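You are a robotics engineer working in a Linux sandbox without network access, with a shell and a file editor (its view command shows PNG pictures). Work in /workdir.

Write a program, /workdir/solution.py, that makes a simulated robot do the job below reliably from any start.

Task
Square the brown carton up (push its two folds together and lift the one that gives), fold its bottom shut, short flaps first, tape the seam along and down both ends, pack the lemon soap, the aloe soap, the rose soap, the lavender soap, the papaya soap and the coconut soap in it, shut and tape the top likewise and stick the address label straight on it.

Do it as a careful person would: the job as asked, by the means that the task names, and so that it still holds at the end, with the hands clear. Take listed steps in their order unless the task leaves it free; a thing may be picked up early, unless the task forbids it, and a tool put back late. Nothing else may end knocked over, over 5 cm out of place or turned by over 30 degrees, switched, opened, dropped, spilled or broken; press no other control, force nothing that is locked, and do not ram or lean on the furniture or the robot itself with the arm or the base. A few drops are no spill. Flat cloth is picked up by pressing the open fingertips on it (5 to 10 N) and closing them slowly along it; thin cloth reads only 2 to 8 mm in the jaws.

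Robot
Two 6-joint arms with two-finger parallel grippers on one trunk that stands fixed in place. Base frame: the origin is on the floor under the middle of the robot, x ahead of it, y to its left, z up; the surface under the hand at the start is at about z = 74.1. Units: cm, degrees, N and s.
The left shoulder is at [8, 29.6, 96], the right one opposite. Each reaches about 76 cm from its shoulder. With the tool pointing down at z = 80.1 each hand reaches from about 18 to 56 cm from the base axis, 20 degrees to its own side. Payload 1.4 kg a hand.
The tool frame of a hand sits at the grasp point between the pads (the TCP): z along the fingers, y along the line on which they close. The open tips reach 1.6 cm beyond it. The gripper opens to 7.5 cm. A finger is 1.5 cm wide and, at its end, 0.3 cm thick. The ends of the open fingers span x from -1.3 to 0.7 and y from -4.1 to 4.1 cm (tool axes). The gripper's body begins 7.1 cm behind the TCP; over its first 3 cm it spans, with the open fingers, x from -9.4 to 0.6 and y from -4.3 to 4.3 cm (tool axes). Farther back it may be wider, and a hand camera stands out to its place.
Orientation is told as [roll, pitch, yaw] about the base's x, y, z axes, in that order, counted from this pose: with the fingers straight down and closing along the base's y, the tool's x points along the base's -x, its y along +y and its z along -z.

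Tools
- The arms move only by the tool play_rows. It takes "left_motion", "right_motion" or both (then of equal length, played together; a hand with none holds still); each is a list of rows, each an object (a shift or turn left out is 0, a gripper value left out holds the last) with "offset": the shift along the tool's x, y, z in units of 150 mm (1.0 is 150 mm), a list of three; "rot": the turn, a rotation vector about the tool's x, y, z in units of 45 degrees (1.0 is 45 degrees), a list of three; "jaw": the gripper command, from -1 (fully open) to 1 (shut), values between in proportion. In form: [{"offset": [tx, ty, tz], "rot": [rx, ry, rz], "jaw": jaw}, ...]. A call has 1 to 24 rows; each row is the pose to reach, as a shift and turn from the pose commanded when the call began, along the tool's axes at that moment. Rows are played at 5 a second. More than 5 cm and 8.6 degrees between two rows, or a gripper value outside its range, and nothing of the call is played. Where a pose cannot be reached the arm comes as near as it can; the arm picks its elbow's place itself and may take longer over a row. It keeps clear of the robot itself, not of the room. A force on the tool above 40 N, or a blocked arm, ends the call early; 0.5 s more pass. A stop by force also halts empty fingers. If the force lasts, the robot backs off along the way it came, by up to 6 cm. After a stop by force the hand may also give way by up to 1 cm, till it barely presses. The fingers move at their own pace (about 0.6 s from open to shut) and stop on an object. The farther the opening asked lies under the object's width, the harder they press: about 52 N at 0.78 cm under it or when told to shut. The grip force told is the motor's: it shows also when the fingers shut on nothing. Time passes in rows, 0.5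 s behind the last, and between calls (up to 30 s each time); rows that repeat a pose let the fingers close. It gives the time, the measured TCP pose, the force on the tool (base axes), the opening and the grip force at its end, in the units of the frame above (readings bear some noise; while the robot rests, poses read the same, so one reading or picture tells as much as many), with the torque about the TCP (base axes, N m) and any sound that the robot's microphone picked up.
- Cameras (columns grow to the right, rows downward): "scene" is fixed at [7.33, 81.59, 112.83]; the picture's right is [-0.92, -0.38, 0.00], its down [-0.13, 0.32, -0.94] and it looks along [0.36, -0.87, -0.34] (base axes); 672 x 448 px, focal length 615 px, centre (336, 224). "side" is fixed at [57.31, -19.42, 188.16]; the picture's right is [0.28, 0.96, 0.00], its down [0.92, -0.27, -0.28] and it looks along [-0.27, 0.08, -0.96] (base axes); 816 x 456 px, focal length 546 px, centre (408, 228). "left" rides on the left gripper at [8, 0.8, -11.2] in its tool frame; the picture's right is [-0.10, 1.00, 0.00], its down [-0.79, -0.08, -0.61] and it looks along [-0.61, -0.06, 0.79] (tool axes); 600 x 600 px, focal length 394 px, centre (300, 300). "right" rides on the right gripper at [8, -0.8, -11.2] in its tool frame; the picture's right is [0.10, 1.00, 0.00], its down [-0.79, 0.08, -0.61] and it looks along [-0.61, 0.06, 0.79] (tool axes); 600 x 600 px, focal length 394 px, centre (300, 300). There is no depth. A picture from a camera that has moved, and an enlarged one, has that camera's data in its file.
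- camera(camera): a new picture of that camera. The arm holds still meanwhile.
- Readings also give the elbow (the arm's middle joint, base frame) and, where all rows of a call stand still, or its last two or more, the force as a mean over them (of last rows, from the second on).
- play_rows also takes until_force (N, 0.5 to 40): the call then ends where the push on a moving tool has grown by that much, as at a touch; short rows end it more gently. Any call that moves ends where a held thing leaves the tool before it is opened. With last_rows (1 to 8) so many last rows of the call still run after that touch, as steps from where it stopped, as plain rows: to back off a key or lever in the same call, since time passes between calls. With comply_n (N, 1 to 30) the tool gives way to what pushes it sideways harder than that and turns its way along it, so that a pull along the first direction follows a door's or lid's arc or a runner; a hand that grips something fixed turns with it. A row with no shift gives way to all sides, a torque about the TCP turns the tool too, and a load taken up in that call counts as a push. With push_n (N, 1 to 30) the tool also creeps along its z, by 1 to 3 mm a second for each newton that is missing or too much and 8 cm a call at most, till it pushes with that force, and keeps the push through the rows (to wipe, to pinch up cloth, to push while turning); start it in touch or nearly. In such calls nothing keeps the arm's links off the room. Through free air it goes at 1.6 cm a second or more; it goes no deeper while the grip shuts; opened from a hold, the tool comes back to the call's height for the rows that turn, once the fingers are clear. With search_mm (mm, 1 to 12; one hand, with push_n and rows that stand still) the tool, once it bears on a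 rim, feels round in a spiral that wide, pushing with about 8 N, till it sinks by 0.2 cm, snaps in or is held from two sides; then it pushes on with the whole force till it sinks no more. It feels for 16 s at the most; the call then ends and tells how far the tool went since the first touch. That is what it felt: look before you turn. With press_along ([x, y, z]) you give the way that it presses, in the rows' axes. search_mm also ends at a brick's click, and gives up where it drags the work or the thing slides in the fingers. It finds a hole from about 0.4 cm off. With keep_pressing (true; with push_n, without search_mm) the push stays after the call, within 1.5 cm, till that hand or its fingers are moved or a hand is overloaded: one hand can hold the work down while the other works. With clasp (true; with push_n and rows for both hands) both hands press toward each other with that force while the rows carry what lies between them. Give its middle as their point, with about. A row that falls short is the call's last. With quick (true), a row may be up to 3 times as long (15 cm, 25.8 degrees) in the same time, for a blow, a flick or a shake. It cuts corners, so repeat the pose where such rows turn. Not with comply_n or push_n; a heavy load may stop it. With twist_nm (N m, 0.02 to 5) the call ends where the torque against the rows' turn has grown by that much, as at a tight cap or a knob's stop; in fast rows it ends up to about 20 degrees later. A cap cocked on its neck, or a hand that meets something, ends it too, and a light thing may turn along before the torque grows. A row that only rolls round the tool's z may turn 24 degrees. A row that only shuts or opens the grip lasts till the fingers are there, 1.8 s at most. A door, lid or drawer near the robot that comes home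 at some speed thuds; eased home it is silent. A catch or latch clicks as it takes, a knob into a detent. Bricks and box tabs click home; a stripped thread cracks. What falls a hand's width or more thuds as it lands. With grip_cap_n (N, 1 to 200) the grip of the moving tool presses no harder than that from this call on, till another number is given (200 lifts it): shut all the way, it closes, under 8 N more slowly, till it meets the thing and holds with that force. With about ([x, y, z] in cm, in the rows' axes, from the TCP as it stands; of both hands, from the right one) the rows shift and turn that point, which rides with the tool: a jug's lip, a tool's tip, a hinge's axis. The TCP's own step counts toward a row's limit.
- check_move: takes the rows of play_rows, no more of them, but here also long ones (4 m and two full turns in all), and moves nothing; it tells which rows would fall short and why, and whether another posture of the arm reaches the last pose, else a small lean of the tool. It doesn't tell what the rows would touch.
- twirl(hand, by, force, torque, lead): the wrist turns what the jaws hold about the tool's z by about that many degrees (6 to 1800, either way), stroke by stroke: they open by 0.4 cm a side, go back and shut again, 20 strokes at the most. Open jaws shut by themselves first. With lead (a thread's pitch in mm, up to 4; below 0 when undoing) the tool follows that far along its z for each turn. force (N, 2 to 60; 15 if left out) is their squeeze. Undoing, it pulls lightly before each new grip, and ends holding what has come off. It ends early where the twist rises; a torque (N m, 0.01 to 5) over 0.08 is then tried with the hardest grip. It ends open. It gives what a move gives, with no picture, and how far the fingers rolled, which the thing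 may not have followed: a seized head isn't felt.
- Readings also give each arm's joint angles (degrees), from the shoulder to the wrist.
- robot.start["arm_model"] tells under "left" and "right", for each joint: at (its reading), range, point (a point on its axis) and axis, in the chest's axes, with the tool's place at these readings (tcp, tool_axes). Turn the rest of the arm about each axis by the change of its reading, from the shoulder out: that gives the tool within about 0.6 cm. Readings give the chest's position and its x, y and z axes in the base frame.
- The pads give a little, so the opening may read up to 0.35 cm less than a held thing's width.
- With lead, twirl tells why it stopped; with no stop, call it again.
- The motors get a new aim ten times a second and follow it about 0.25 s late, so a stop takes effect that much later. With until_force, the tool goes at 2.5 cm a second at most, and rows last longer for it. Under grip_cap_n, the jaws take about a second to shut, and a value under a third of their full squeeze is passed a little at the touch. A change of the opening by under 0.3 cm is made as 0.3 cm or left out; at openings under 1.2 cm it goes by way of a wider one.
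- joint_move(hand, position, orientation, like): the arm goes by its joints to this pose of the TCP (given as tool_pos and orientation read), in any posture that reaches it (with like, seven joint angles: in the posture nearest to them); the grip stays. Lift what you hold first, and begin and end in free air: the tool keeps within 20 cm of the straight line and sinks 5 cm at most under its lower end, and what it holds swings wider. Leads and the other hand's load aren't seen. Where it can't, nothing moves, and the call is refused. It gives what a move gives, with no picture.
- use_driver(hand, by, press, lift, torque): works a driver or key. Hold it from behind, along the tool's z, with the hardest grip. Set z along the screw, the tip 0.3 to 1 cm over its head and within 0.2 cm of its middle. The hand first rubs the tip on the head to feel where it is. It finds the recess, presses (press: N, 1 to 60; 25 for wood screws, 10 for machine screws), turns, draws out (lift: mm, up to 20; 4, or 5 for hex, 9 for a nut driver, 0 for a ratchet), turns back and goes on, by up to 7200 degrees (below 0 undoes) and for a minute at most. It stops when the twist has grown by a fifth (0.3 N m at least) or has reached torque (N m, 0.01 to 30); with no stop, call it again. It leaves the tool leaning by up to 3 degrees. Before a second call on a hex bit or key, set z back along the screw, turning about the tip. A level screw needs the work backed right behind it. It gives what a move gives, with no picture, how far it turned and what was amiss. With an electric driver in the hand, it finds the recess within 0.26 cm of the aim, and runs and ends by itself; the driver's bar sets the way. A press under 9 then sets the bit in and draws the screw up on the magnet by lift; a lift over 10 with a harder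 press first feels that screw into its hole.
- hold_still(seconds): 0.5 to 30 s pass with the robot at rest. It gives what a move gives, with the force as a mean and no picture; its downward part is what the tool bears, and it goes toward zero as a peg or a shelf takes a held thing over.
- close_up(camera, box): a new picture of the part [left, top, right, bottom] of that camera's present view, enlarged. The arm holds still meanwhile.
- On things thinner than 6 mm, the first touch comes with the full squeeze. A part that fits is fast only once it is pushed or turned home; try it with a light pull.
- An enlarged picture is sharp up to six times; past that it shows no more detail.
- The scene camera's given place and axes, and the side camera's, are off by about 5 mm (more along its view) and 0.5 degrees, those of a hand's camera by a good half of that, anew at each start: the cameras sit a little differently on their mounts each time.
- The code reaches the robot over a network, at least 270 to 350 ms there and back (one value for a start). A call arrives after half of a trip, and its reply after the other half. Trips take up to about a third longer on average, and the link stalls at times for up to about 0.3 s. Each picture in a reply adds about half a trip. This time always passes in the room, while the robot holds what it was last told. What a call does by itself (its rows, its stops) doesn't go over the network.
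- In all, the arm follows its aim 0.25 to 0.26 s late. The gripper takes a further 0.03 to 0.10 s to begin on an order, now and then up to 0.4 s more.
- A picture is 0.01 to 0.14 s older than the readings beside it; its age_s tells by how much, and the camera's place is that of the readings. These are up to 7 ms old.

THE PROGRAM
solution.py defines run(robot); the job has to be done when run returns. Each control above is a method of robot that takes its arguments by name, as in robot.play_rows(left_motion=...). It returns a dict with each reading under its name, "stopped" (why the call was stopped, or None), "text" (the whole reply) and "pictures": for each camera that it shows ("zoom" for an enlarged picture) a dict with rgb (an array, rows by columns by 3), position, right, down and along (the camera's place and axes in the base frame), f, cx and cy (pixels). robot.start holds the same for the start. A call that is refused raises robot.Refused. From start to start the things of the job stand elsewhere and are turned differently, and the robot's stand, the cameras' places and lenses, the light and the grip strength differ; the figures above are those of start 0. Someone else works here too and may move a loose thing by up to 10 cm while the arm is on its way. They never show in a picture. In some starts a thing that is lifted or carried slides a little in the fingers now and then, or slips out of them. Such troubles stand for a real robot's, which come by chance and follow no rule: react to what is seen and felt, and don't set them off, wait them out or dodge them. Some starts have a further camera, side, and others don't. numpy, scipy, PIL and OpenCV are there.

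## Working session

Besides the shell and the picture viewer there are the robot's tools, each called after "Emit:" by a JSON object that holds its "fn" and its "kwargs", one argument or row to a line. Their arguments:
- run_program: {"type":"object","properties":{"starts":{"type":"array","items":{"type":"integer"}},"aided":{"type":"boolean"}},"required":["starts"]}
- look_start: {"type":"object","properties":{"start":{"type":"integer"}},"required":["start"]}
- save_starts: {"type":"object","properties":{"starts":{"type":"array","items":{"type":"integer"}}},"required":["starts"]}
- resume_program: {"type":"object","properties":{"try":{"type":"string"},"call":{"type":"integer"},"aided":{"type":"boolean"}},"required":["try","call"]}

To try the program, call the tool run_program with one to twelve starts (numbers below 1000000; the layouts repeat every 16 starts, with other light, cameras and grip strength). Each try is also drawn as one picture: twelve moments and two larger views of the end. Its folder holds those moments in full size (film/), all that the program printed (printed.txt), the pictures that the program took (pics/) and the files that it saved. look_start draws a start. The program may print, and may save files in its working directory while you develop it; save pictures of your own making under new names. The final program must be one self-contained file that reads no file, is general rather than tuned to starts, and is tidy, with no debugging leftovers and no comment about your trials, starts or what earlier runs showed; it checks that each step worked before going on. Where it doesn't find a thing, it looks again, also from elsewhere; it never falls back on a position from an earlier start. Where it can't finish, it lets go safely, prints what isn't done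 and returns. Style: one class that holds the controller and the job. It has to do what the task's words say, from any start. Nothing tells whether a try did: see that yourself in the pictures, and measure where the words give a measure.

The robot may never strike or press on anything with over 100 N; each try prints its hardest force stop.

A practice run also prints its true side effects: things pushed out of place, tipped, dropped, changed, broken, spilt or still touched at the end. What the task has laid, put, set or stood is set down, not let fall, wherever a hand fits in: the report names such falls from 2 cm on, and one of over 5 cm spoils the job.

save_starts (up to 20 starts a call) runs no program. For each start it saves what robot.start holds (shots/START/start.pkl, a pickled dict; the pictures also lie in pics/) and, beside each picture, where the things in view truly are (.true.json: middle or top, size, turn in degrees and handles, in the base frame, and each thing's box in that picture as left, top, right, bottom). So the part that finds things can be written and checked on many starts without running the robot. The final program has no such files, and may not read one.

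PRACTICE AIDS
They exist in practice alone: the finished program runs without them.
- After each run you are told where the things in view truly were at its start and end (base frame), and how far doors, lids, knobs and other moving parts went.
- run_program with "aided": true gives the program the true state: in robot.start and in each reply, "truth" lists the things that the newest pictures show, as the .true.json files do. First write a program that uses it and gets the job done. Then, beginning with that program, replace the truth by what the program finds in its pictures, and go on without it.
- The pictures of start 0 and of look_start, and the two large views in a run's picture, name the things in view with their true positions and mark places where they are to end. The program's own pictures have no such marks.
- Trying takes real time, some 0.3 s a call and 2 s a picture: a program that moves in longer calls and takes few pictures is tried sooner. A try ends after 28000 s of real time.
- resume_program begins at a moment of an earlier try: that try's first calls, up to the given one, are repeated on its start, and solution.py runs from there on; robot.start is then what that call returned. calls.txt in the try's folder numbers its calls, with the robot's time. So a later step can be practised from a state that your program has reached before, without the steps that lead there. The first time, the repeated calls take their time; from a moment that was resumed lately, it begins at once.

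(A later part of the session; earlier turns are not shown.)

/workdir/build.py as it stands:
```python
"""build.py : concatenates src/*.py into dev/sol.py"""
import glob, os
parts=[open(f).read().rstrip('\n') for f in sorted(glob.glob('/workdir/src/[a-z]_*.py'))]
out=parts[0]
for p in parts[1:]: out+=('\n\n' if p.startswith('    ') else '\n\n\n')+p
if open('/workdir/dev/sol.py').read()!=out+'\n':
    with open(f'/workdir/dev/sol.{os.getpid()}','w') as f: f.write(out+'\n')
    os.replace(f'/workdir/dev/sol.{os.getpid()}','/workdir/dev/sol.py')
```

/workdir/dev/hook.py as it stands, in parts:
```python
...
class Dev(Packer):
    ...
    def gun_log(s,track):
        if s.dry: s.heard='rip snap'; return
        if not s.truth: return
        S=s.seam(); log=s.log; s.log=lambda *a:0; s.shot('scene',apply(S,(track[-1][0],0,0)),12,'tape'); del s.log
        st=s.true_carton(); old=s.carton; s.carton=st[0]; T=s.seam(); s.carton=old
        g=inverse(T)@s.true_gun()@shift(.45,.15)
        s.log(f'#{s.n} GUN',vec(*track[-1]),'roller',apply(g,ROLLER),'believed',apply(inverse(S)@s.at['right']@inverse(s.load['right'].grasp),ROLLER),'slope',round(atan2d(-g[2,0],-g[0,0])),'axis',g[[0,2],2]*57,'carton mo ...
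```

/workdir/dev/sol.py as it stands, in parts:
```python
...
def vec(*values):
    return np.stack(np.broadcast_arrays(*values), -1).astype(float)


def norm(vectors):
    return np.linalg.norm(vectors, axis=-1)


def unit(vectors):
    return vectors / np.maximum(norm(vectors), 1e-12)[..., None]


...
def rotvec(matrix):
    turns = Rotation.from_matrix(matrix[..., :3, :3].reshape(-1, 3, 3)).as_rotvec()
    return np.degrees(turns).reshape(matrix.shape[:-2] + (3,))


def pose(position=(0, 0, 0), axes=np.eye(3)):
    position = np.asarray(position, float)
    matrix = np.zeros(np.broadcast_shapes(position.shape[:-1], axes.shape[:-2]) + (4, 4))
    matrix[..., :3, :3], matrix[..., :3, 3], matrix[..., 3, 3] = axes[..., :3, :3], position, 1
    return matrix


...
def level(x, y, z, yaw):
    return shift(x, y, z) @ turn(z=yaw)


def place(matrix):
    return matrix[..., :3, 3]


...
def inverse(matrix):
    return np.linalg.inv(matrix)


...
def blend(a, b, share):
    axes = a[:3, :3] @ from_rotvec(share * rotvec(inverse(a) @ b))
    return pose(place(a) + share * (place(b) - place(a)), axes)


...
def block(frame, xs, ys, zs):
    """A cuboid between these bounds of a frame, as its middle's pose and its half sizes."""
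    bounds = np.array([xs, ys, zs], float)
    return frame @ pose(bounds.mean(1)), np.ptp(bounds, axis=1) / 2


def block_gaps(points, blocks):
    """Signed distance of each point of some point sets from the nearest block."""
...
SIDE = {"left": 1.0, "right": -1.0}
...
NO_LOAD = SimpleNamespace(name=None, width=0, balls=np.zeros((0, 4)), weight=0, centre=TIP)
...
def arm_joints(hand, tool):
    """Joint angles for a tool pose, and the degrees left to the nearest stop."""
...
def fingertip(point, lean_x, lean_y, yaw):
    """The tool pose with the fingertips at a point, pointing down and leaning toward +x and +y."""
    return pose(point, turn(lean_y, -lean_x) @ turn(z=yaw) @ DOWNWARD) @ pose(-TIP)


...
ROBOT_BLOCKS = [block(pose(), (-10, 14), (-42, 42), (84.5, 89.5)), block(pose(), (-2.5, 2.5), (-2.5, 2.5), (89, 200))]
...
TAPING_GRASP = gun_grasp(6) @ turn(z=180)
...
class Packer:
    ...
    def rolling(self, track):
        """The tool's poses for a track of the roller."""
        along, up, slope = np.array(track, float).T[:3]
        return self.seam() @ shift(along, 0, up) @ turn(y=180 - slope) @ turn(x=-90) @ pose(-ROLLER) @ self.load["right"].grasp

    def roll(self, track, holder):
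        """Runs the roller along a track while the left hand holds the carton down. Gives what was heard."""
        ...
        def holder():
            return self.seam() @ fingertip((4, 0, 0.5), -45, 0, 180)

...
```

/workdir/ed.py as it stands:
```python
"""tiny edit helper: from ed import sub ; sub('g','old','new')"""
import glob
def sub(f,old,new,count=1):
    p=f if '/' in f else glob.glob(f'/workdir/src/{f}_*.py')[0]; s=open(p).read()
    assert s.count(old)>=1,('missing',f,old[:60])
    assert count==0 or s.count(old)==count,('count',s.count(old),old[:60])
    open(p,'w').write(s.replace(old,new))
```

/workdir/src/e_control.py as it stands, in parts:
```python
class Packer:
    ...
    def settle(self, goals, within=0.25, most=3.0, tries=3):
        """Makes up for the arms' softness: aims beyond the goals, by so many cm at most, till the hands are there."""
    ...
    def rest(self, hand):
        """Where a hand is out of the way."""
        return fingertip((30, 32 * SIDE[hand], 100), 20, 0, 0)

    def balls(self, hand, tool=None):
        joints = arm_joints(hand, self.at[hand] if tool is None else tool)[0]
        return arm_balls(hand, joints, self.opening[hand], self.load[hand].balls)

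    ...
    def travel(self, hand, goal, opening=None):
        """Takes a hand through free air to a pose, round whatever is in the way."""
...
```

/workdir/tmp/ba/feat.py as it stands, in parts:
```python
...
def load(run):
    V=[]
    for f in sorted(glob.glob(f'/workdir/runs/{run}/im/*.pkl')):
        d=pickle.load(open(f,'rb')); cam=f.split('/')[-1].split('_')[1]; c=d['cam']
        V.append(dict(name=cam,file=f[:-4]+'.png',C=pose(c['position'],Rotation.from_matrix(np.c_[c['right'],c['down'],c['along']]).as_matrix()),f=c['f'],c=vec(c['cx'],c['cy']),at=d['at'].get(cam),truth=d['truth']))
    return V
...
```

```bash
cd /workdir && cat dev/hook.py dev/exp_full.py mk.py lg.sh tr.sh tmp/q.py final.py; ls runs | tail -8
```

```text
"""dev subclass: logging, truth, resume"""
import os, sys, pickle, time, re, types
exec(open('/workdir/build.py').read())
from sol import *
import sol
np.set_printoptions(precision=1, suppress=True, linewidth=200, legacy='1.25')
WN=['front','left','back','right']
class Dev(Packer):
    def __init__(s, robot, resume=None):
        s.n=0; s.truth={}; s.fresh={}; s.logf=open('log.txt','w'); s.dry=getattr(robot,'start').get('dry',False); s.cpu=time.process_time()
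        for d in ('st','im'): os.makedirs(d,exist_ok=True)
        if resume:
            s.robot=robot; s.__dict__.update(pickle.load(open(f'/workdir/runs/{resume[0]}/st/{resume[1]}.pkl','rb'))); s.n=resume[1]
            s.fixed=pickle.load(open(f'/workdir/runs/{resume[0]}/st/fixed.pkl','rb'))
            if not s.dry: s.read(robot.start)
            s.troubles=(RuntimeError,robot.Refused)
            s.load={h:NO_LOAD if isinstance(l,tuple) or l.name is None else l for h,l in s.load.items()}
            for k,v in dict(doubts=[],taped=[],packed=[],labelled=False,tries=Counter(),upset=False).items(): s.__dict__.setdefault(k,v)
        else: super().__init__(robot)
        pickle.dump(s.fixed,open('st/fixed.pkl','wb'))
        s.cams={c:{k:(v if k!='rgb' else v.shape) for k,v in p.items()} for c,p in s.fixed.items()}
    def log(s,*a):
        print(*([f'#{s.n}'] if a[0] in('STEP','TROUBLE') else []),*a,file=sys.stdout if s.dry else s.logf,flush=True)
    def read(s,r):
        super().read(r)
        if r.get('truth'):
            new={t['name']:t for t in r['truth']}
            if r.get('pictures'): s.fresh={**s.fresh,**new} if getattr(s,'looked',0) else new; s.truth.update(new)
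        s.looked=bool(r.get('pictures'))
    def save(s):
        pickle.dump({k:v for k,v in s.__dict__.items() if k not in('robot','logf','dry','cpu','last','log','fixed','troubles')},open(f'st/{s.n}.pkl','wb'))
    def where(s):
        f=sys._getframe(2); o=[]
        while f and len(o)<2:
            if f.f_code.co_name not in('call','play','played','move','<module>','<listcomp>','<dictcomp>'): o.append(f'{f.f_code.co_name}')
            f=f.f_back
        return '<'.join(o)
    def call(s,name,**kw):
        s.save(); r=super().call(name,**kw); s.n+=1; s.last=r
        if name not in('play_rows','camera','close_up'): s.log(f'#{s.n}',name,s.extra(r))
        return r
    def extra(s,r):
        return ' '.join(l for l in r['text'].split('\n') if not l.startswith(('left_','right_','chest','clock','left joints','right joints','stops so')))[:150]
    def play(s,paths,**kw):
        for h,p in paths.items():
            q,m=arm_joints(h,np.array(p))
            if m.min()<2: s.log('  !! margin',h,round(m.min(),1),q[m.argmin()])
        s.heard0=s.heard
        B=[arm_balls(h,arm_joints(h,np.array(paths.get(h,[s.aim[h]])))[0],s.opening[h],np.zeros((0,4))) for h in SIDE]
        G=(norm(B[0][0][:,:,None]-B[1][0][:,None])-B[0][1][:,None]-B[1][1]).min()
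        if G<1: s.log('  !! gap','arms',round(G,1))
        try: super().play(paths)
        finally: s.played(paths)
    def played(s,paths):
        r=getattr(s,'last',dict(text=''))
        if s.dry: s.at=dict(s.aim); s.reading=dict(s.command); s.width=dict(s.opening)
        o=f"#{s.n} t{r.get('clock',0):.0f} {s.where()}"
        for h in paths:
            o+=f" |{h[0].upper()} {place(s.at[h])}"+(f" q{arm_joints(h,s.at[h])[0].round()}" if s.dry else f" e{place(s.at[h])-place(s.aim[h])} F{s.force[h].round().astype(int)} w{s.width[h]:.1f}")
        s.log(re.sub(r'\[ +','[',re.sub(r' +',' ',o)),re.sub('heard:.*','',s.extra(r)),s.heard[len(s.heard0):].replace('heard:',';')); s.save()
    def true_carton(s,guess=None):
        """(pose, shear, flaps) fitted to the newest truth"""
        T=s.fresh; flaps=s.flaps.copy(); shear=s.shear; P={}
        for n,t in T.items():
            w=n.split()
            if n=='brown carton': P[FRONT]=t['centre']
            elif n.endswith(' wall'): P[WN.index(w[2])]=t['centre']; shear=180-t['now'] if w[2]=='back' else t['now']
            elif n.endswith(' flap'): k=(int(w[3]=='top'),WN.index(w[2])); P[k]=t['centre']; flaps[k]=t['now']
        M=carton_blocks(pose(),shear,flaps)
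        if len(P)<3: return s.carton,shear,flaps
        a=np.array([place(M[k][0]) for k in P]); b=np.array(list(P.values()))
        R=Rotation.align_vectors(b-b.mean(0),a-a.mean(0))[0].as_matrix()
        return pose(b.mean(0)-R@a.mean(0),R),shear,flaps
    def describe(s,C,shear,flaps,known=None):
        f=lambda e:' '.join(f'{flaps[e][w]:.0f}' if known is None or f"brown carton {WN[w]} {('bottom','top')[e]} flap" in known else '?' for w in range(4))
        return f"C{place(C)} u{heading(C):.0f} z{C[2,:3]*57.3} sh{shear:.0f} bot[{f(0)}] top[{f(1)}]"
    def keep(s,p,cam,tag):
        name=f'im/{s.n:03d}_{cam}_{tag}'
        cv2.imwrite(name+'.png',p['rgb'][:,:,::-1])
        pickle.dump(dict(cam={k:v for k,v in p.items() if k!='rgb' and np.size(v)<100},truth=s.fresh,at=dict(s.at),width=dict(s.width),carton=s.true_carton() if s.fresh else None),open(name+'.pkl','wb'))
    def shot(s,cam,at=None,radius=20,tag='',take=False):
        if s.dry: s.n+=1; return
        if cam=='side' and cam not in s.cams: cam='scene'
        if cam in SIDE or radius is None: p=s.call('camera',camera=cam)['pictures'][cam]
        else:
            at=place(s.carton)+3*Z if at is None else at
            c=s.cams[cam]; d=np.asarray(at)-c['position']; z=d@c['along']
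            u=c['cx']+c['f']*(d@c['right'])/z; v=c['cy']+c['f']*(d@c['down'])/z
            H,W=c['rgb'][:2]; h=min(c['f']*radius/z,H/2); w=h*W/H
            u=np.clip(u,w,W-w); v=np.clip(v,h,H-h)
            p=s.call('close_up',camera=cam,box=[int(u-w),int(v-h),int(u+w),int(v+h)])['pictures']['zoom']
        s.keep(p,cam,tag)
        if s.fresh:
            st=s.true_carton(); g=s.fresh.get('red tape gun')
            if take: s.carton,s.shear,s.flaps=st
            s.log(f'#{s.n} shot {cam} {tag}:',s.describe(*st,s.fresh) if st[0] is not None else '',f"G{g['centre']} y{g['yaw']} t{g['tilt']}" if g and g['tilt']>1 else '',*[f"{n}{t['centre']}{t.get('size','')}" for n,t in s.fresh.items() if 'tape' in n and 'gun' not in n])
        s.save(); return p
    def true_gun(s):
        g=s.truth['red tape gun']
        if s.load['right'].name!='gun': return pose(g['handles'][0],turn(z=g['yaw']))
        G=s.at['right']@inverse(s.load['right'].grasp)
        if s.dry: return G
        G=pose(g['handles'][0],G)
        def res(w):
            T=G@turn(*w)
            return np.r_[(apply(T,(9.3,1.8,0))-g['centre'])/.05,(np.degrees(np.arccos(T[2,2]))-g['tilt'])/.3,wrap(heading(T)-g['yaw'])*norm(T[:2,0])/.3,w/10]
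        return G@turn(*least_squares(res,np.zeros(3)).x)
    gauge=np.zeros(3); lean_on_truth=False
    def pack_views(s,views,tag):
        out=[]
        for v in views:
            out.append(SimpleNamespace(**{**v.__dict__,'maps':{},'rgb':cv2.imencode('.png',v.rgb)[1],'free':cv2.imencode('.png',np.minimum(v.free,255).astype(np.uint8))[1]}))
        return out
    def see(s,camera,*a,**k):
        if s.dry: return None
        v=super().see(camera,*a,**k); s.save(); v.n=s.n; return v
    def true_thing(s,name):
        t=s.truth.get({'gun':'red tape gun','label':'address label'}.get(name,name+' soap'))
        if t is None: return None
        if name=='gun': return np.r_[t['handles'][0]+s.gauge+vec(.45,.15,0)@turn(z=t['yaw'])[:3,:3].T,t['yaw']]
        return np.r_[t['centre']+s.gauge+Z*(t['size'][2]/2 if name in SOAPS else -.15),t['yaw']+90]
    def sought(s,name,values,quality,views):
        t=s.true_thing(name)
        s.log(f'#{s.n} SEEK',name,values,f'q{quality:.2f}','' if t is None else f'err{values[:3]-t[:3]} {wrap(values[3]-t[3],180):.1f}')
        if len(views)<12: pickle.dump(dict(views=s.pack_views(views,name),name=name,values=values,true=t),open(f'st/seek{s.n}.pkl','wb'))
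    def seek(s,name,views,guess,spans):
        if s.dry: return s.note(name,guess)
        return super().seek(name,views,guess,spans)
    def fit_carton(s,views,spans):
        if s.dry: s.doubts=[]; return True
        s._before=(s.carton,s.shear,s.flaps.copy(),spans,s.upper() if spans[5] else None)
        ok=super().fit_carton(views,spans)
        return ok or bool(s.truth and s.lean_on_truth)
    def fitted(s,views,quality):
        st=None; o=''
        if s.truth:
            fresh=s.fresh
            if 'leaflet' not in s.found: s.fresh=s.truth
            st=s.true_carton(); s.fresh=fresh
            if 'leaflet' not in s.found: s.gauge=place(s.carton)-place(st[0]); s.log('gauge',s.gauge)
            st=(pose(s.gauge)@st[0],*st[1:]); d,a=apart(st[0],s.carton); end=s._before[4]
            df=np.zeros(0) if end is None else (s.flaps-st[2])[end]
            o=f'err{place(s.carton)-place(st[0])} {a:.1f} sh{s.shear-st[1]:.0f} f{df.round()}'
            if d>1.2 or a>5 or abs(s.shear-st[1])>6 or (abs(df)>15).any():
                o+=' BAD'
                if s.lean_on_truth: s.carton,s.shear,s.flaps=st
        s.log(f'#{s.n} FIT q{quality:.2f}',s.describe(s.carton,s.shear,s.flaps),o)
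        pickle.dump(dict(views=s.pack_views(views,''),before=s._before,after=(s.carton,s.shear,s.flaps),true=st),open(f'st/fit{s.n}.pkl','wb')); s.save()
    def begin(s):
        """survey + finding; in dry runs the stored result"""
        if s.dry:
            s.__dict__.update(pickle.load(open(f"/workdir/tmp/found{s.robot.start['number']}.pkl",'rb')))
            for h in SIDE: s.reading[h]=s.command[h]=s.at[h]=s.aim[h]=s.rest(h)
        else: s.find_things(s.survey())
        s.choose_station(); s.log('station',place(s.station)[:2],round(heading(s.station)),place(s.rolling_spot)[:2],place(s.packing_spot)[:2]); s.save()
    def why(s,hand,tools,other=None,panels=None):
        c,r,_=s.balls(hand,tools); c2,r2,_=s.balls(OTHER[hand],other); q,m=arm_joints(hand,tools)
        g={n:(block_gaps(c,b)-r).min() for n,b in {**s.furniture,'robot':ROBOT_BLOCKS,'table':[s.top()]}.items()}
        g['arms']=(norm(c[...,:,None,:]-c2[...,None,:,:])-r[:,None]-r2).min(); g['carton']=(block_gaps(c,panels or s.panels())-r).min()
        return f"m{m.min():.0f}@{m.argmin()}{q[m.argmin()].round()} "+' '.join(f'{n} {v:.1f}' for n,v in g.items() if v<2)
    def resisted(s,*a): return 9 if s.dry else super().resisted(*a)
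    def lost(s,*a): return not s.dry and super().lost(*a)
    def check_roller(s,*a): return s.dry or super().check_roller(*a)
    def holds(s,*a): return s.dry or super().holds(*a)
    def gun_log(s,track):
        if s.dry: s.heard='rip snap'; return
        if not s.truth: return
        S=s.seam(); log=s.log; s.log=lambda *a:0; s.shot('scene',apply(S,(track[-1][0],0,0)),12,'tape'); del s.log
        st=s.true_carton(); old=s.carton; s.carton=st[0]; T=s.seam(); s.carton=old
        g=inverse(T)@s.true_gun()@shift(.45,.15)
        s.log(f'#{s.n} GUN',vec(*track[-1]),'roller',apply(g,ROLLER),'believed',apply(inverse(S)@s.at['right']@inverse(s.load['right'].grasp),ROLLER),'slope',round(atan2d(-g[2,0],-g[0,0])),'axis',g[[0,2],2]*57,'carton moved',place(T)+s.gauge-place(S),round(heading(T)-heading(S)))
from hook import *
def run(robot):
    s=Dev(robot)
    if s.dry: s.begin(); s.plan_gun(); s.work()
    else: s.run()
"""mk.py RUN CALL [code] : exp.py = the job resumed from that call (or the given code)"""
import sys
open('/workdir/dev/exp.py','w').write(f"from hook import *\ndef run(robot):\n    s=Dev(robot,('{sys.argv[1]}',{sys.argv[2]}))\n    "+(sys.argv[3] if len(sys.argv)>3 else 's.work()')+'\n')
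#!/bin/bash
# lg.sh RUNDIR FROM [TO] [PATTERN-to-drop] : compact log lines between two call numbers
d=$(ls -d /workdir/runs/$1* | tail -1)
awk -v a=$2 -v b=${3:-9999} '{ if (match($0,/^#[0-9]+/)) n=substr($0,2,RLENGTH-1)+0; if (n>=a && n<=b) print }' $d/log.txt | grep -vE "${4:-travel<|hold_still|settle<}" | sed -E 's/ +/ /g; s/\[ /[/g; s/ \]/]/g; s/([0-9])\.([] ])/\1\2/g; s/-0([] ])/0\1/g; s/ (top|bot)\[(\? \? \? \?|0 0 0 0)\]//g; s/ z\[0 0 -?57.3\]//; s/ f\[\]//; s/<run//' | cut -c1-${CUT:-200}
#!/bin/bash
# tr.sh RUN [K] [LINES] [drop] : the log lines before the K-th TROUBLE
/workdir/lg.sh $1 0 9999 "${4:-hold_still}" | sed -E 's/ (bot|top)\[90 90 90 90\]//; s/<attempt//; s/ t[0-9]+ / /' | awk -v k=${2:-1} '{print} /TROUBLE/{if(++c==k) exit}' | tail -${3:-8}
import sys; sys.path.insert(0,'/workdir/dev')
from hook import *
run=sys.argv[1]
for n in range(int(sys.argv[2]),int(sys.argv[3])+1):
    try: d=pickle.load(open(f'/workdir/runs/{run}/st/{n}.pkl','rb'))
    except Exception: continue
    h=sys.argv[4] if len(sys.argv)>4 else 'left'
    a,b=arm_joints(h,d['command'][h])[0],arm_joints(h,d['reading'][h])[0]
    print(n,'cmd',a,'lag',b-a,'P',place(d['command'][h]),place(d['reading'][h]),'F',d['force'][h])
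"""final.py [OUT] : dev/sol.py without the dev lines"""
import re, sys
exec(open('/workdir/build.py').read())
lines=[l for l in open('/workdir/dev/sol.py') if not re.match(r"\s*self\.(log|shot|sought|fitted|gun_log)\(",l)]
open(sys.argv[1] if len(sys.argv)>1 else '/workdir/solution.py','w').write(''.join(lines))
071_start21
072_start21
073_start21
074_start21
075_start40
075_start44
075_start45
075_start46
```

```bash
cd /workdir && CUT=230 ./tr.sh 075_start45 1 16; echo; CUT=230 ./tr.sh 075_start46 1 10; echo; ./lg.sh 075_start40 0 9999 | grep -E "GUN|TROUBLE" | head -40; grep -n STEP runs/075_start4[456]/log.txt | grep -E "tape|shift" | head -12
```

```text
#303 pick_up<take_gun |R [31.1 -46.3 80.3] e[0 0.2 -0.4] F[0 0 -4] w2.2 
#304 tape |R [31 -46.3 92.1] e[-0.1 0.2 -0.6] F[0 1 -4] w2.2 
#305 travel<tape |L [35.2 -4.1 102.4] e[-0.3 0.4 0] F[-1 1 0] w7.5 
#308 FIT q0.85 C[38.6 -8.9 87.6] u125 sh87 bot[49 95 49 90] err[-0.1 0 0.1] 0.3 sh0
#309 settle<tape |L [35.5 -4.5 102.4] e[-0.3 0.4 -0.1] F[-1 1 -1] w7.5 
#310 tape |L [34.5 -3.5 94.1] e[4.1 -5 7.6] F[-2 3 18] w7.4 
#313 FIT q0.81 C[38.6 -8.9 87.6] u125 sh87 err[-0.1 0 0.1] 0.4 sh0
#314 travel<tape |R [53.3 -29.4 115.5] e[0.1 -0.4 -1.3] F[0 0 -4] w2.2 
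#315 tape |R [53.1 -29.2 107.3] e[-0.1 -0.2 0.5] F[-1 1 -2] w2.2 
#316 settle<tape |R [53.1 -29 106.8] e[-0.1 -0.2 0.5] F[0 0 -4] w2.2 
#317 GUN [-14.6 -5 110 0 0] roller [-14.6 0.2 -4.8] believed [-14.6 0 -5] slope 110 axis [-0.2 -1] carton moved [0.1 0 -0.1] 0
#318 roll<tape |R [51.8 -27.5 108.2] e[3 -3.9 0.6] F[5 -7 -5] w2.2 |L [34.5 -3.7 94.1] e[3.3 -4 7.5] F[-4 6 20] w7.5 ; rip, rip
#319 GUN [-12.6 -2.5 110 7 1] roller [-12.4 0.9 -3.3] believed [-11.6 0.8 -3] slope 111 axis [0.9 0.9] carton moved [0.1 0 -0.1] 0
#321 roll<tape |R [39.2 -11.6 110] e[2.3 -3.8 0.9] F[5 -8 -4] w2.2 |L [34.3 -3.5 93.9] e[4.6 -5.7 8.2] F[-2 4 21] w7.5 ; rip, rip
#322 GUN [-4.6 1.2 65 0.5 -6] roller [-12.6 5.9 -1.5] believed [-11.3 6.1 -1.9] slope 53 axis [7.4 8.9] carton moved [0.1 0 -0.1] 0
#322 TROUBLE the roller has left its track

#311 FIT q0.80 C[39.4 -8.2 88.1] u128 sh88 err[0.2 0 0.1] 0.6 sh0
#312 travel<tape |R [54.4 -28 117.2] e[-0.4 -0.3 0] F[-2 1 -5] w2.2 
#313 tape |R [54.8 -27.9 108] e[0 -0.2 0.8] F[0 0 -3] w2.2 
#314 settle<tape |R [54.8 -27.7 107.3] e[-0.1 -0.3 0.9] F[0 1 -3] w2.2 
#315 GUN [-14.6 -5 110 0 0] roller [-14.5 0.1 -4.8] believed [-14.6 0 -4.9] slope 111 axis [-0.5 -1] carton moved [-0.1 -0.1 -0.1] 0
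#316 roll<tape |R [53.4 -26.1 108.6] e[3.2 -3.8 0.5] F[4 -6 -5] w2.2 |L [35.2 -3.1 94.5] e[3.4 -3.9 7.5] F[-4 5 21] w7.5 ; rip, rip
#317 GUN [-12.6 -2.5 110 7 1] roller [-12.6 0.5 -3.6] believed [-11.6 0.7 -3.2] slope 111 axis [1.6 0.9] carton moved [-0.1 -0.1 -0.1] 0
#319 roll<tape |R [40.4 -10.8 110.6] e[2.7 -3.7 1.3] F[7 -7 -2] w2.2 |L [34.9 -2.9 94.4] e[4.7 -5.5 8.2] F[-3 3 21] w7.5 ; rip
#320 GUN [-4.6 1.2 65 0.5 -6] roller [-12.8 5.3 -1.6] believed [-11.3 5.8 -1.8] slope 54 axis [7.4 8.7] carton moved [-0.4 -0.1 -0.1] 0
#320 TROUBLE the roller has left its track

#292 TROUBLE the gun has moved
#322 GUN [-14.6 -5 110 0 0] roller [-14.6 0 -4.7] believed [-14.6 0 -4.9] slope 110 axis [1.6 -0.1] carton moved [0.1 0 -0.1] 0
#324 GUN [-12.6 -2.5 110 7 1] roller [-12.5 0.8 -3.3] believed [-11.5 0.8 -3.2] slope 111 axis [1.2 0.8] carton moved [0.1 0 -0.1] 0
#327 GUN [-4.6 1.2 65 0.5 -6] roller [-4.8 0.6 0.9] believed [-4.7 0.8 0.5] slope 65 axis [1.6 1] carton moved [0.1 0 -0.1] 0
#333 GUN [11.4 1.2 40 1 -3] roller [12.6 -0.3 -0.5] believed [12.6 0.1 -0.5] slope 42 axis [-2 1] carton moved [0.1 0 -0.1] 0
#335 GUN [13.2 0.3 40 0.5 -0.5] roller [13.3 -0.3 -0.1] believed [13.4 0.1 -0.2] slope 40 axis [-0.4 0] carton moved [0.1 0 -0.1] 0
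#337 GUN [13.1 -1.5 40 0 -1] roller [13.4 -0.3 -1.4] believed [13.4 0 -1.5] slope 41 axis [-0.1 0] carton moved [0.1 0 -0.1] 0
#339 GUN [12.6 -4.1 40 -7 -2] roller [12.4 0.5 -4] believed [11.6 0.8 -3.8] slope 40 axis [1.5 0.1] carton moved [0.1 -0.1 -0.1] 0
#341 GUN [13.3 -3.5 60 -7 0] roller [12.8 0.8 -4.5] believed [11.5 1 -4.2] slope 58 axis [1.2 2] carton moved [0.2 -0.1 -0.1] 1
#343 GUN [15.6 -4 62 0 0] roller [15.4 -0.1 -4.2] believed [14.9 0.5 -4.1] slope 63 axis [1.8 0] carton moved [0.2 -0.1 -0.1] 1
#570 TROUBLE something holds the hand up
#596 TROUBLE the fingers missed the rose
#607 TROUBLE the rose has moved
#960 GUN [-14.6 -5 110 0 0] roller [-14.6 -0.2 -4.6] believed [-14.5 0 -4.9] slope 110 axis [2.4 0] carton moved [-0.1 0 -0.3] 0
#962 GUN [-12.6 -2.5 110 7 1] roller [-12.5 0.7 -3.3] believed [-11.4 0.8 -3.1] slope 110 axis [-0.6 0] carton moved [-0.1 0 -0.3] 0
#965 GUN [-4.6 1.2 65 0.5 -6] roller [-5.3 0.5 0.9] believed [-4.8 0.7 0.5] slope 64 axis [1 0.9] carton moved [-0.1 0 -0.3] 0
#972 GUN [11.4 1.2 40 1 -3] roller [12.2 -0.3 -0.3] believed [12.5 0.1 -0.3] slope 43 axis [-1.8 0.6] carton moved [-0.1 0 -0.3] 0
#974 GUN [13.2 0.3 40 0.5 -0.5] roller [13.1 -0.4 0.2] believed [13.5 0 0.1] slope 41 axis [-1 0.5] carton moved [-0.1 0 -0.3] 0
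#976 GUN [13.1 -1.5 40 0 -1] roller [13.2 -0.4 -1.4] believed [13.5 -0.1 -1.5] slope 41 axis [-0.6 0.6] carton moved [-0.1 0 -0.3] 0
#978 GUN [12.6 -4.1 40 -7 -2] roller [12.2 0.4 -4.2] believed [11.9 0.7 -4] slope 40 axis [0.3 1.5] carton moved [-0.1 0 -0.3] 0
#980 GUN [13.3 -3.5 60 -7 0] roller [13 0.7 -4.7] believed [11.9 1 -4.2] slope 59 axis [-0.8 2.5] carton moved [-0.1 0 -0.3] 0
#982 GUN [15.6 -4 62 0 0] roller [14.9 0.1 -4.2] believed [14.9 0.4 -4] slope 62 axis [0.1 0.6] carton moved [-0.1 0 -0.3] 0
runs/075_start44/log.txt:257:#314 STEP shift_gun
runs/075_start44/log.txt:282:#339 STEP tape 0
runs/075_start44/log.txt:299:#359 STEP tape 0
runs/075_start44/log.txt:316:#380 STEP tape 0
runs/075_start44/log.txt:333:#401 STEP tape 0
runs/075_start44/log.txt:349:#421 STEP tape 0
runs/075_start44/log.txt:366:#441 STEP tape 0
runs/075_start44/log.txt:382:#461 STEP tape 0
runs/075_start45/log.txt:224:#274 STEP shift_gun
runs/075_start45/log.txt:242:#295 STEP tape 0
runs/075_start45/log.txt:280:#339 STEP tape 0
runs/075_start45/log.txt:318:#383 STEP tape 0
```

```bash
cd /workdir && cat > tmp/e1.py <<'EOF'
import sys; sys.path.insert(0,'/workdir')
from ed import sub
sub('c','''OVER_THE_EDGE = [(-END, -1.8, 100, 5, 0.5), (-END, -0.8, 92, 3, 0.5), (-END + 0.4, 0.9, 90, 1.5, 0), (-END + 1.25, 1.25, 88, 0.5, -3),
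                 (-END + 2.7, 1.25, 80, 0.5, -6), (-END + 5.2, 1.25, 72, 0.5, -6), (-END + 8, 1.25, 65, 0.5, -6)]
''','''OVER_THE_EDGE = [(-END + 0.4, -1, 102, 3, 2), (-END + 0.5, 1, 96, 1, 2), (-END + 2.3, 1.3, 90, 1, 0.5)]
ONTO_THE_SEAM = [(-END + 3, 1.25, 84, 0.5, -6), (-END + 5.2, 1.25, 74, 0.5, -6), (-END + 8, 1.25, 65, 0.5, -6)]
''')
sub('i','''    def check_roller(self, track):''','''    def round_edge(self, track, holder):
        """Takes the roller round an edge of the carton point by point, since the tape holds it back."""
        for point in track:
            self.roll([point], holder)
            self.settle({"right": self.rolling([point])[0]}, within=0.6, most=4)
            self.gun_log([point])

    def check_roller(self, track):''')
sub('i','''        self.roll(OVER_THE_EDGE, holder())
        self.check_roller(OVER_THE_EDGE)
''','''        self.round_edge(OVER_THE_EDGE, holder())
        self.roll(ONTO_THE_SEAM, holder())
        self.check_roller(ONTO_THE_SEAM)
''')
sub('i','''        for point in PAST_THE_EDGE:
            self.roll([point], holder)
            self.settle({"right": self.rolling([point])[0]}, within=0.6)
''','''        self.round_edge(PAST_THE_EDGE, holder)
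''')
EOF
python3 tmp/e1.py; grep -m1 "STEP tape" runs/075_start46/log.txt; python3 mk.py 075_start45 295 's.attempt(s.tape,BOTTOM); s.shot("scene",radius=16,tag="end")'; cat dev/exp.py
```

```text
#293 STEP tape 0
from hook import *
def run(robot):
    s=Dev(robot,('075_start45',295))
    s.attempt(s.tape,BOTTOM); s.shot("scene",radius=16,tag="end")
```

Emit:
{"fn": "resume_program", "kwargs": {
  "try": "075_start45",
  "call": 295,
  "aided": true
}}

```text
start 45: the program ran to its end; ended at 719 s after 46 calls; force stops 0; side effects: pc gun is still touched; soap carton back bottom is still touched; picture: runs/076_start45/film.png
truly, at the start (base frame, cm): brown carton middle [40.9, 5.7, 74.8], turned -88.0 degrees; lemon soap middle [32.9, 26.7, 77.3], turned 8.0 degrees; brown carton inside top [36.4, 5.5, 83.0], turned -88.0 degrees; aloe soap middle [41.2, 27.9, 77.3], turned 8.0 degrees; rose soap middle [31.5, 37.0, 77.3], turned 8.0 degrees; lavender soap middle [39.8, 38.2, 77.3], turned 8.0 degrees; papaya soap middle [30.0, 47.3, 77.3], turned 8.0 degrees; coconut soap middle [38.3, 48.5, 77.3], turned 8.0 degrees; address label middle [46.5, -45.1, 83.3], turned -88.0 degrees; brown carton left bottom flap middle [32.1, 8.4, 75.5], turned to 0.0 degrees (shut 90.0, open 0.0); brown carton front bottom flap middle [31.8, 5.4, 74.8], turned to 0.0 degrees (shut 90.0, open 0.0); soap board middle [35.7, 37.0, 75.2], turned 8.0 degrees; brown carton left wall middle [40.8, 8.7, 75.5], turned to 2.0 degrees (shut 90.0, open 0.0); brown carton back bottom flap middle [32.3, -10.6, 75.8], turned to 0.0 degrees (shut 90.0, open 0.0); brown carton right bottom flap middle [32.8, -13.6, 75.1], turned to -0.0 degrees (shut 90.0, open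 0.0); brown carton back wall middle [41.4, -10.3, 75.8], turned to 178.0 degrees (shut 90.0, open 0.0)
truly, at the end (base frame, cm): brown carton middle [32.1, -13.3, 87.8], turned -54.0 degrees; lemon soap middle [32.9, 26.7, 77.3], turned 8.0 degrees; brown carton inside top [38.8, -8.5, 92.3], turned -54.0 degrees; aloe soap middle [41.2, 27.9, 77.3], turned 8.0 degrees; rose soap middle [31.5, 37.0, 77.3], turned 8.0 degrees; lavender soap middle [39.8, 38.2, 77.3], turned 8.0 degrees; papaya soap middle [30.0, 47.3, 77.3], turned 8.0 degrees; coconut soap middle [38.3, 48.5, 77.3], turned 8.0 degrees; address label middle [46.5, -45.1, 83.3], turned -88.0 degrees; brown carton left bottom flap middle [34.7, -3.1, 92.3], turned to 92.9 degrees (shut 90.0, open 0.0); brown carton back bottom flap middle [42.5, -6.7, 92.8], turned to 90.4 degrees (shut 90.0, open 0.0); brown carton left wall middle [32.5, 0.3, 87.8], turned to 87.6 degrees (shut 90.0, open 0.0); red tape gun middle [28.8, 4.6, 107.4], turned -54.0 degrees; brown carton back wall middle [45.8, -4.3, 87.8], turned to 92.4 degrees (shut 90.0, open 0.0); brown carton front bottom flap middle [35.4, -10.9, 92.8], turned to 90.4 degrees (shut 90.0, open 0.0); brown carton right bottom flap middle [43.2, -14.5, 92.2], turned to 94.2 degrees (shut 90.0, open 0.0)
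truly, parts that move: brown carton left bottom flap turns from 90 (shut) to 0 (open) degrees: 0 at the start, -0.7 to 152.7 on the way, 92.9 at the end; brown carton front bottom flap turns from 90 (shut) to 0 (open) degrees: 0 at the start, 0 to 90.4 on the way, 90.4 at the end; brown carton left wall turns from 90 (shut) to 0 (open) degrees: 2 at the start, 2 to 135 on the way, 87.6 at the end; brown carton back bottom flap turns from 90 (shut) to 0 (open) degrees: 0 at the start, -13.7 to 90.4 on the way, 90.4 at the end; brown carton right bottom flap turns from 90 (shut) to 0 (open) degrees: -0 at the start, -3.6 to 154.7 on the way, 94.2 at the end; brown carton back wall turns from 90 (shut) to 0 (open) degrees: 178 at the start, 45 to 178 on the way, 92.4 at the end; brown carton left top flap turns from 90 (shut) to 0 (open) degrees: 0 at the start, -1.2 to 0 on the way, -1.2 at the end; brown carton front top flap turns from 90 (shut) to 0 (open) degrees: 0 at the start, 0 to 1.5 on the way, 1.5 at the end
tape: a pose is out of reach
```

```bash
cd /workdir && CUT=190 ./lg.sh 076 317 999 "roll<|travel<" | sed -E 's/ carton moved.*//' ; python3 tmp/q.py 076_start45 338 341 right; python3 tmp/gap.py 076_start45 338 341
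```

```text
#317 GUN [-14.6 -5 110 0 0] roller [-14.7 0.2 -5.3] believed [-14.6 0 -5.1] slope 110 axis [1.5 -0.1]
#319 GUN [-12.6 -2.5 110 7 1] roller [-12.5 0.8 -3.9] believed [-11.6 0.7 -3.3] slope 111 axis [1.1 1]
#321 GUN [-12.2 -1 102 3 2] roller [-12.5 0 -0.9] believed [-11.9 -0.2 -0.7] slope 102 axis [0.8 -1.2]
#322 GUN [-12.2 -1 102 3 2] roller [-12.5 0 -0.9] believed [-11.9 -0.2 -0.7] slope 102 axis [0.8 -1.2]
#324 GUN [-12.1 1 96 1 2] roller [-11.2 0.1 1] believed [-11 -0.2 1.3] slope 97 axis [-1.6 -1.2]
#325 GUN [-12.1 1 96 1 2] roller [-11.2 0.1 1] believed [-11 -0.2 1.3] slope 97 axis [-1.6 -1.2]
#327 GUN [-10.3 1.3 90 1 0.5] roller [-9.3 -0.4 1.5] believed [-9.2 -0.5 1.8] slope 92 axis [1.1 -1.2]
#328 t690 settle<round_edge |R [46.7 -19.7 115.4] e[0.3 0 0.3] F[1 -1 -4] w2.2 
#329 GUN [-10.3 1.3 90 1 0.5] roller [-10.4 0.5 1.1] believed [-10.3 0.2 1.2] slope 89 axis [-0.7 0]
#332 GUN [-4.6 1.2 65 0.5 -6] roller [-4.6 0.7 0.9] believed [-4.6 0.6 0.9] slope 66 axis [1.1 0]
 !! gap arms 0.4
#333 t700 tape<attempt |L [34.3 -2.9 99.9] e[0.1 -0.1 -0.7] F[0 1 -2] w7.5 
touch left [-3.8 -42 -18.5] 4.2
#335 t705 settle<tape |L [38.7 1.2 97.1] e[0.2 0.1 0.5] F[-1 0 0] w0.0 
#336 t708 tape<attempt |L [38.6 1.3 94.2] e[1.1 -2.5 4.8] F[1 1 14] w0.0 
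#340 TROUBLE a pose is out of reach
#341 shot scene end: C[38.9 -8.8 87.7] u125 z[0.3 0 -57.3] sh88 bot[90 93 90 94] G[28.8, 4.6, 107.4] y-54.0 t90
338 cmd [ 81.9   2.9 115.4 -20.4 139.  -35.8] lag [-0.8 -1.7  0.9  2.2  0.1 -2.7] P [ 26.3  11.  110.3] [ 26.8   9.8 110.3] F [ 0.7 -0.5  2. ]
339 cmd [ 82.6   3.9 114.4 -20.9 139.9 -37.3] lag [-1.6 -2.6  1.9  2.7 -0.8 -1.2] P [ 25.9  11.5 110.5] [ 26.8   9.8 110.3] F [ 1.3 -0.4  2.6]
340 cmd [ 83.3   4.8 113.4 -21.4 140.8 -38.7] lag [-2.3 -3.5  2.9  3.2 -1.6  0.2] P [ 25.6  11.9 110.8] [ 26.8   9.8 110.3] F [ 1.  -1.6  1.5]
341 cmd [ 83.3   4.8 113.4 -21.4 140.8 -38.7] lag [-2.3 -3.5  2.9  3.2 -1.6  0.2] P [ 25.6  11.9 110.8] [ 26.8   9.8 110.3] F [ 1.  -1.6  1.5]
338 [4.0, 41, 11, 5.5, 46, 23] [ 30.4  31.9  88.5  50.3  61.7 -28.3]
339 [3.5, 41, 11, 5.5, 46, 23] [ 30.4  31.9  88.5  50.3  61.7 -28.3]
340 [3.1, 41, 11, 5.5, 46, 23] [ 30.4  31.9  88.5  50.3  61.7 -28.3]
341 [3.1, 41, 11, 5.5, 46, 23] [ 30.4  31.9  88.5  50.3  61.7 -28.3]
```

```bash
cd /workdir && grep -B3 TROUBLE runs/076_start45/log.txt | cut -c1-420; tail -6 runs/076_start45/calls.txt | cut -c1-300; cat tmp/gap.py; grep -h -B1 "out of reach" runs/075_start44/log.txt | cut -c1-330 | head -12
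```

```text
#335 t705 settle<tape |L [38.7 1.2 97.1] e[0.2 0.1 0.5] F[-1 0 0] w0.0  
#336 t708 tape<attempt |L [38.6 1.3 94.2] e[1.1 -2.5 4.8] F[1 1 14] w0.0  
#340 t718 roll<tape |R [25.2 10. 110.9] e[-11.7 17.8 1.9] F[1 -2 2] w2.2 |L [38.5 1.3 94.1] e[1.1 -2.5 4.7] F[0 0 19] w0.0 right hand out of reach, approached as far as the arm can: row 1 (row 1: the arm would meet the other arm; short by 0.6 cm and 1.0 degrees) ; rip, rip, rip; rip, rip
#340 TROUBLE a pose is out of reach
336 707.5 s play_rows
337 713.1 s play_rows
338 716.0 s play_rows
339 717.0 s play_rows
340 718.0 s play_rows
341 718.4 s close_up
import sys; sys.path.insert(0,'/workdir/dev')
from hook import *
run=sys.argv[1]
for n in range(int(sys.argv[2]),int(sys.argv[3])+1):
    try: d=pickle.load(open(f'/workdir/runs/{run}/st/{n}.pkl','rb'))
    except Exception: continue
    o=[]
    for k in('command','reading'):
        B=[arm_balls(h,arm_joints(h,d[k][h])[0],d['opening'][h],np.zeros((0,4))) for h in SIDE]
        G=norm(B[0][0][:,None]-B[1][0][None])-B[0][1][:,None]-B[1][1]
        i,j=np.unravel_index(G.argmin(),G.shape); o+=[round(G.min(),1),i,j]
    print(n,o,arm_joints('left',d['command']['left'])[0])
#329 SEEK gun [ 21.9 -44.1  79.2  44.7] q0.95 err[0.6 0.2 0. ] 0.7
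#330 t706 travel<look_at_carton |R [22.8 -33. 89.7] e[-0.1 9.5 3.3] F[0 -1 -1] w5.5 right hand out of reach, approached as far as the arm can: row 10 (row 10: the arm would meet the robot's body; short by 1.4 cm and 8.0 degrees) 
#330 TROUBLE a pose is out of reach
--
#343 t726 settle<steer |R [22.9 -43.1 81.8] e[0.3 -0.1 0.2] F[0 0 0] w5.5  
#344 t727 steer<pick_up |R [22.9 -43.1 81. ] e[0.2 0. 1.1] F[1 0 4] w5.5 right hand out of reach, approached as far as the arm can: row 2 (row 2: the arm would meet the robot's body; short by 0.8 cm and 0.0 degrees) 
#345 t728 settle<steer |R [22.9 -43.1 81. ] e[0.2 0.1 2.1] F[0 -1 3] w5.5 right hand out of reach, approached as far as the arm can: row 1 (row 1: the arm would meet the robot's body; short by 0.9 cm and 0.0 degrees) 
#346 t729 settle<steer |R [22.9 -43.1 81. ] e[0.3 0.1 2.9] F[0 1 3] w5.5 right hand out of reach, approached as far as the arm can: row 1 (row 1: the arm would meet the robot's body; short by 0.9 cm and 0.0 degrees) 
#350 t733 pick_up<take_gun |R [22.9 -43.1 81. ] e[0.3 0.1 2.9] F[0 0 2] w5.5 right hand out of reach, approached as far as the arm can: row 1 (row 1: the arm would meet the robot's body; short by 0.6 cm and 0.0 degrees) 
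#350 TROUBLE a pose is out of reach
--
#363 t751 settle<steer |R [23. -43. 81.8] e[0.3 -0.2 0.3] F[0 0 1] w5.5  
```

View /workdir/runs/076_start45/film.png

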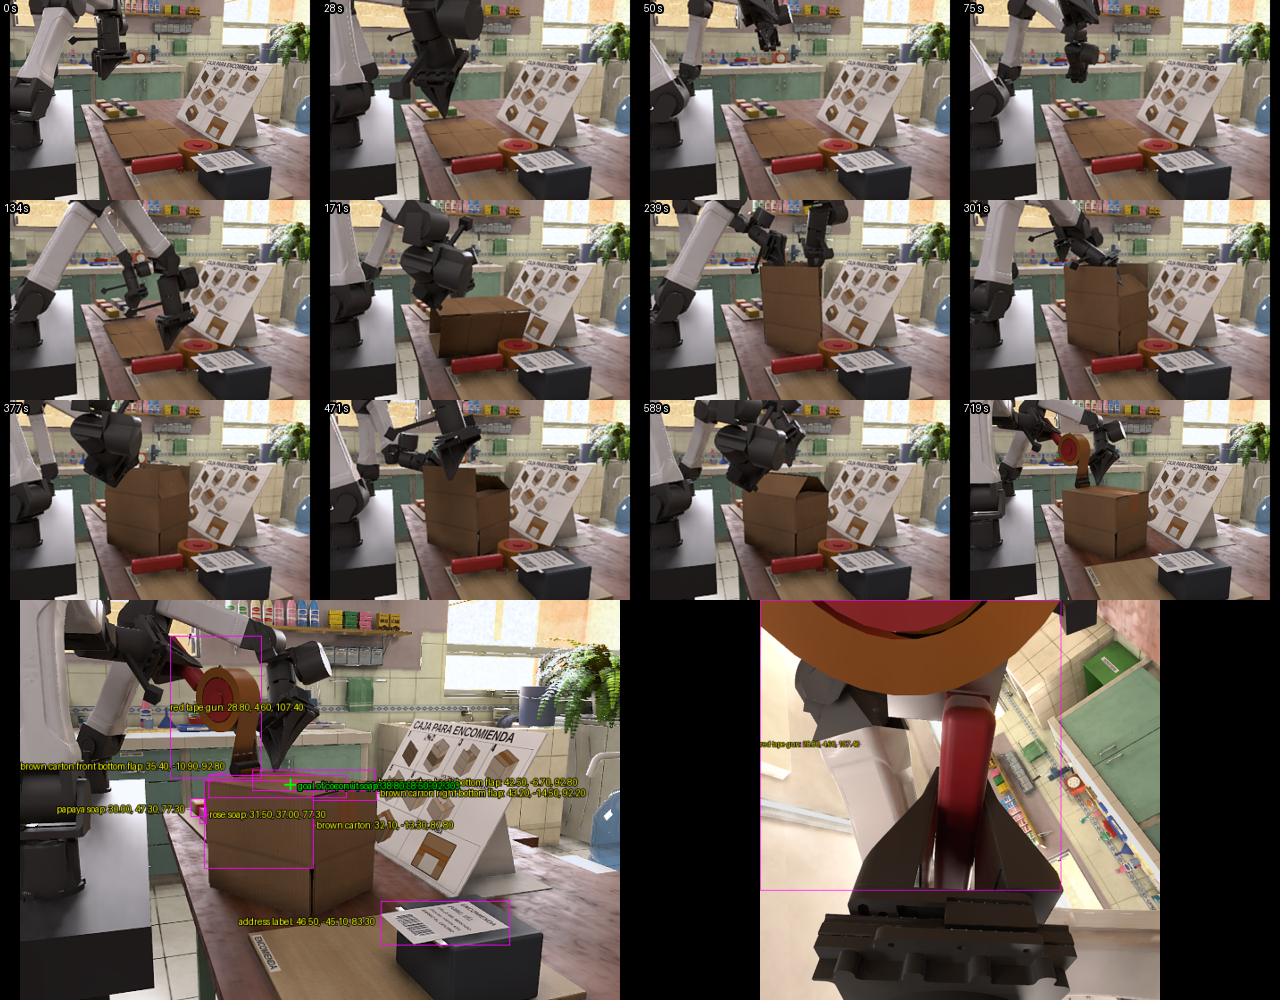

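```bash
cd /workdir && cat > dev/exp.py <<'EOF'
from hook import *
def run(robot):
    s=Dev(robot); R=np.random.default_rng(1)
    s.furniture["unseen"]=[block(pose(),(0,150),(-150,150),(0,88))]
    for h in SIDE: s.travel(h,s.rest(h),0 if h=='left' else 2.2)
    home=dict(s.command); out=[]
    def rows(h,tools):
        st=inverse(home[h])@np.array(tools)
        return [{"offset":o.tolist(),"rot":r.tolist()} for o,r in zip(place(st)/15,rotvec(st)/45)]
    def gap(l,r):
        a,b=s.balls('left',l),s.balls('right',r)
        G=norm(a[0][...,:,None,:]-b[0][...,None,:,:])-a[1][:,None]-b[1]
        return G,a[0],b[0]
    def line(a,b,n=8): return np.array([blend(a,b,t) for t in np.linspace(0,1,n)])
    def free(h,T):
        c,r,_=s.balls(h,T); return arm_joints(h,T)[1].min()>5 and (block_gaps(c,ROBOT_BLOCKS)-r).min()>3
    def ask(kind,l,r0,r1):
        try: t=robot.check_move(left_motion=rows('left',[l,l,l]),right_motion=rows('right',[home['right'],r0,r1]))['text']
        except robot.Refused as e: t='REFUSED '+str(e)
        out.append((kind,l,r0,r1,t))
    while len(out)<700:
        l=fingertip(R.uniform((28,-10,80),(48,12,100)),R.uniform(-40,45),R.uniform(-60,10),R.uniform(-150,60))
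        if not free('left',line(home['left'],l)): continue
        if R.random()<.5:
            s.carton=level(R.uniform(37,42),R.uniform(-11,-6),87.5,R.uniform(115,135)); s.load['right']=SimpleNamespace(grasp=TAPING_GRASP)
            x=R.uniform(-10,14); r0=s.rolling([(x,R.uniform(-4,6),np.interp(x,(-12,0,11),(90,55,42))+R.uniform(-8,15))])[0]; s.load['right']=NO_LOAD
        else: r0=fingertip(R.uniform((22,-22,82),(48,12,112)),R.uniform(-40,60),R.uniform(-20,60),R.uniform(-60,150))
        if not free('right',line(home['right'],r0)): continue
        G,a,b=gap(l,line(home['right'],r0))
        if not 6.5<G.min()<14 or G[-1].min()>14: continue
        i,j=np.unravel_index((G[-1]+R.normal(0,1.5,G[-1].shape)).argmin(),G[-1].shape)
        r1=pose((G[-1,i,j]+4)*unit(a[i]-b[-1,j]))@r0
        if free('right',line(r0,r1)): ask('arms',l,r0,r1)
    while len(out)<1300:
        r0=fingertip(R.uniform((22,-62,76),(36,10,100)),R.uniform(-25,60),R.uniform(-30,30),R.uniform(-180,150))
        if not free('right',line(home['right'],r0)) or gap(home['left'],r0)[0].min()<10: continue
        r1=pose(14*unit(vec(-1,R.uniform(-.3,1.2),R.uniform(-1.5,.2))))@r0
        T=line(r0,r1); c,r,_=s.balls('right',T)
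        if arm_joints('right',T)[1].min()>3 and (block_gaps(c,ROBOT_BLOCKS)-r).min()<3: ask('body',home['left'],r0,r1)
    pickle.dump((home,out),open('probes.pkl','wb'))
EOF
```

```text
(no output)
```

Emit:
{"fn": "resume_program", "kwargs": {
  "try": "075_start45",
  "call": 0
}}

```text
refused: call: 1 to 649 in that try
```

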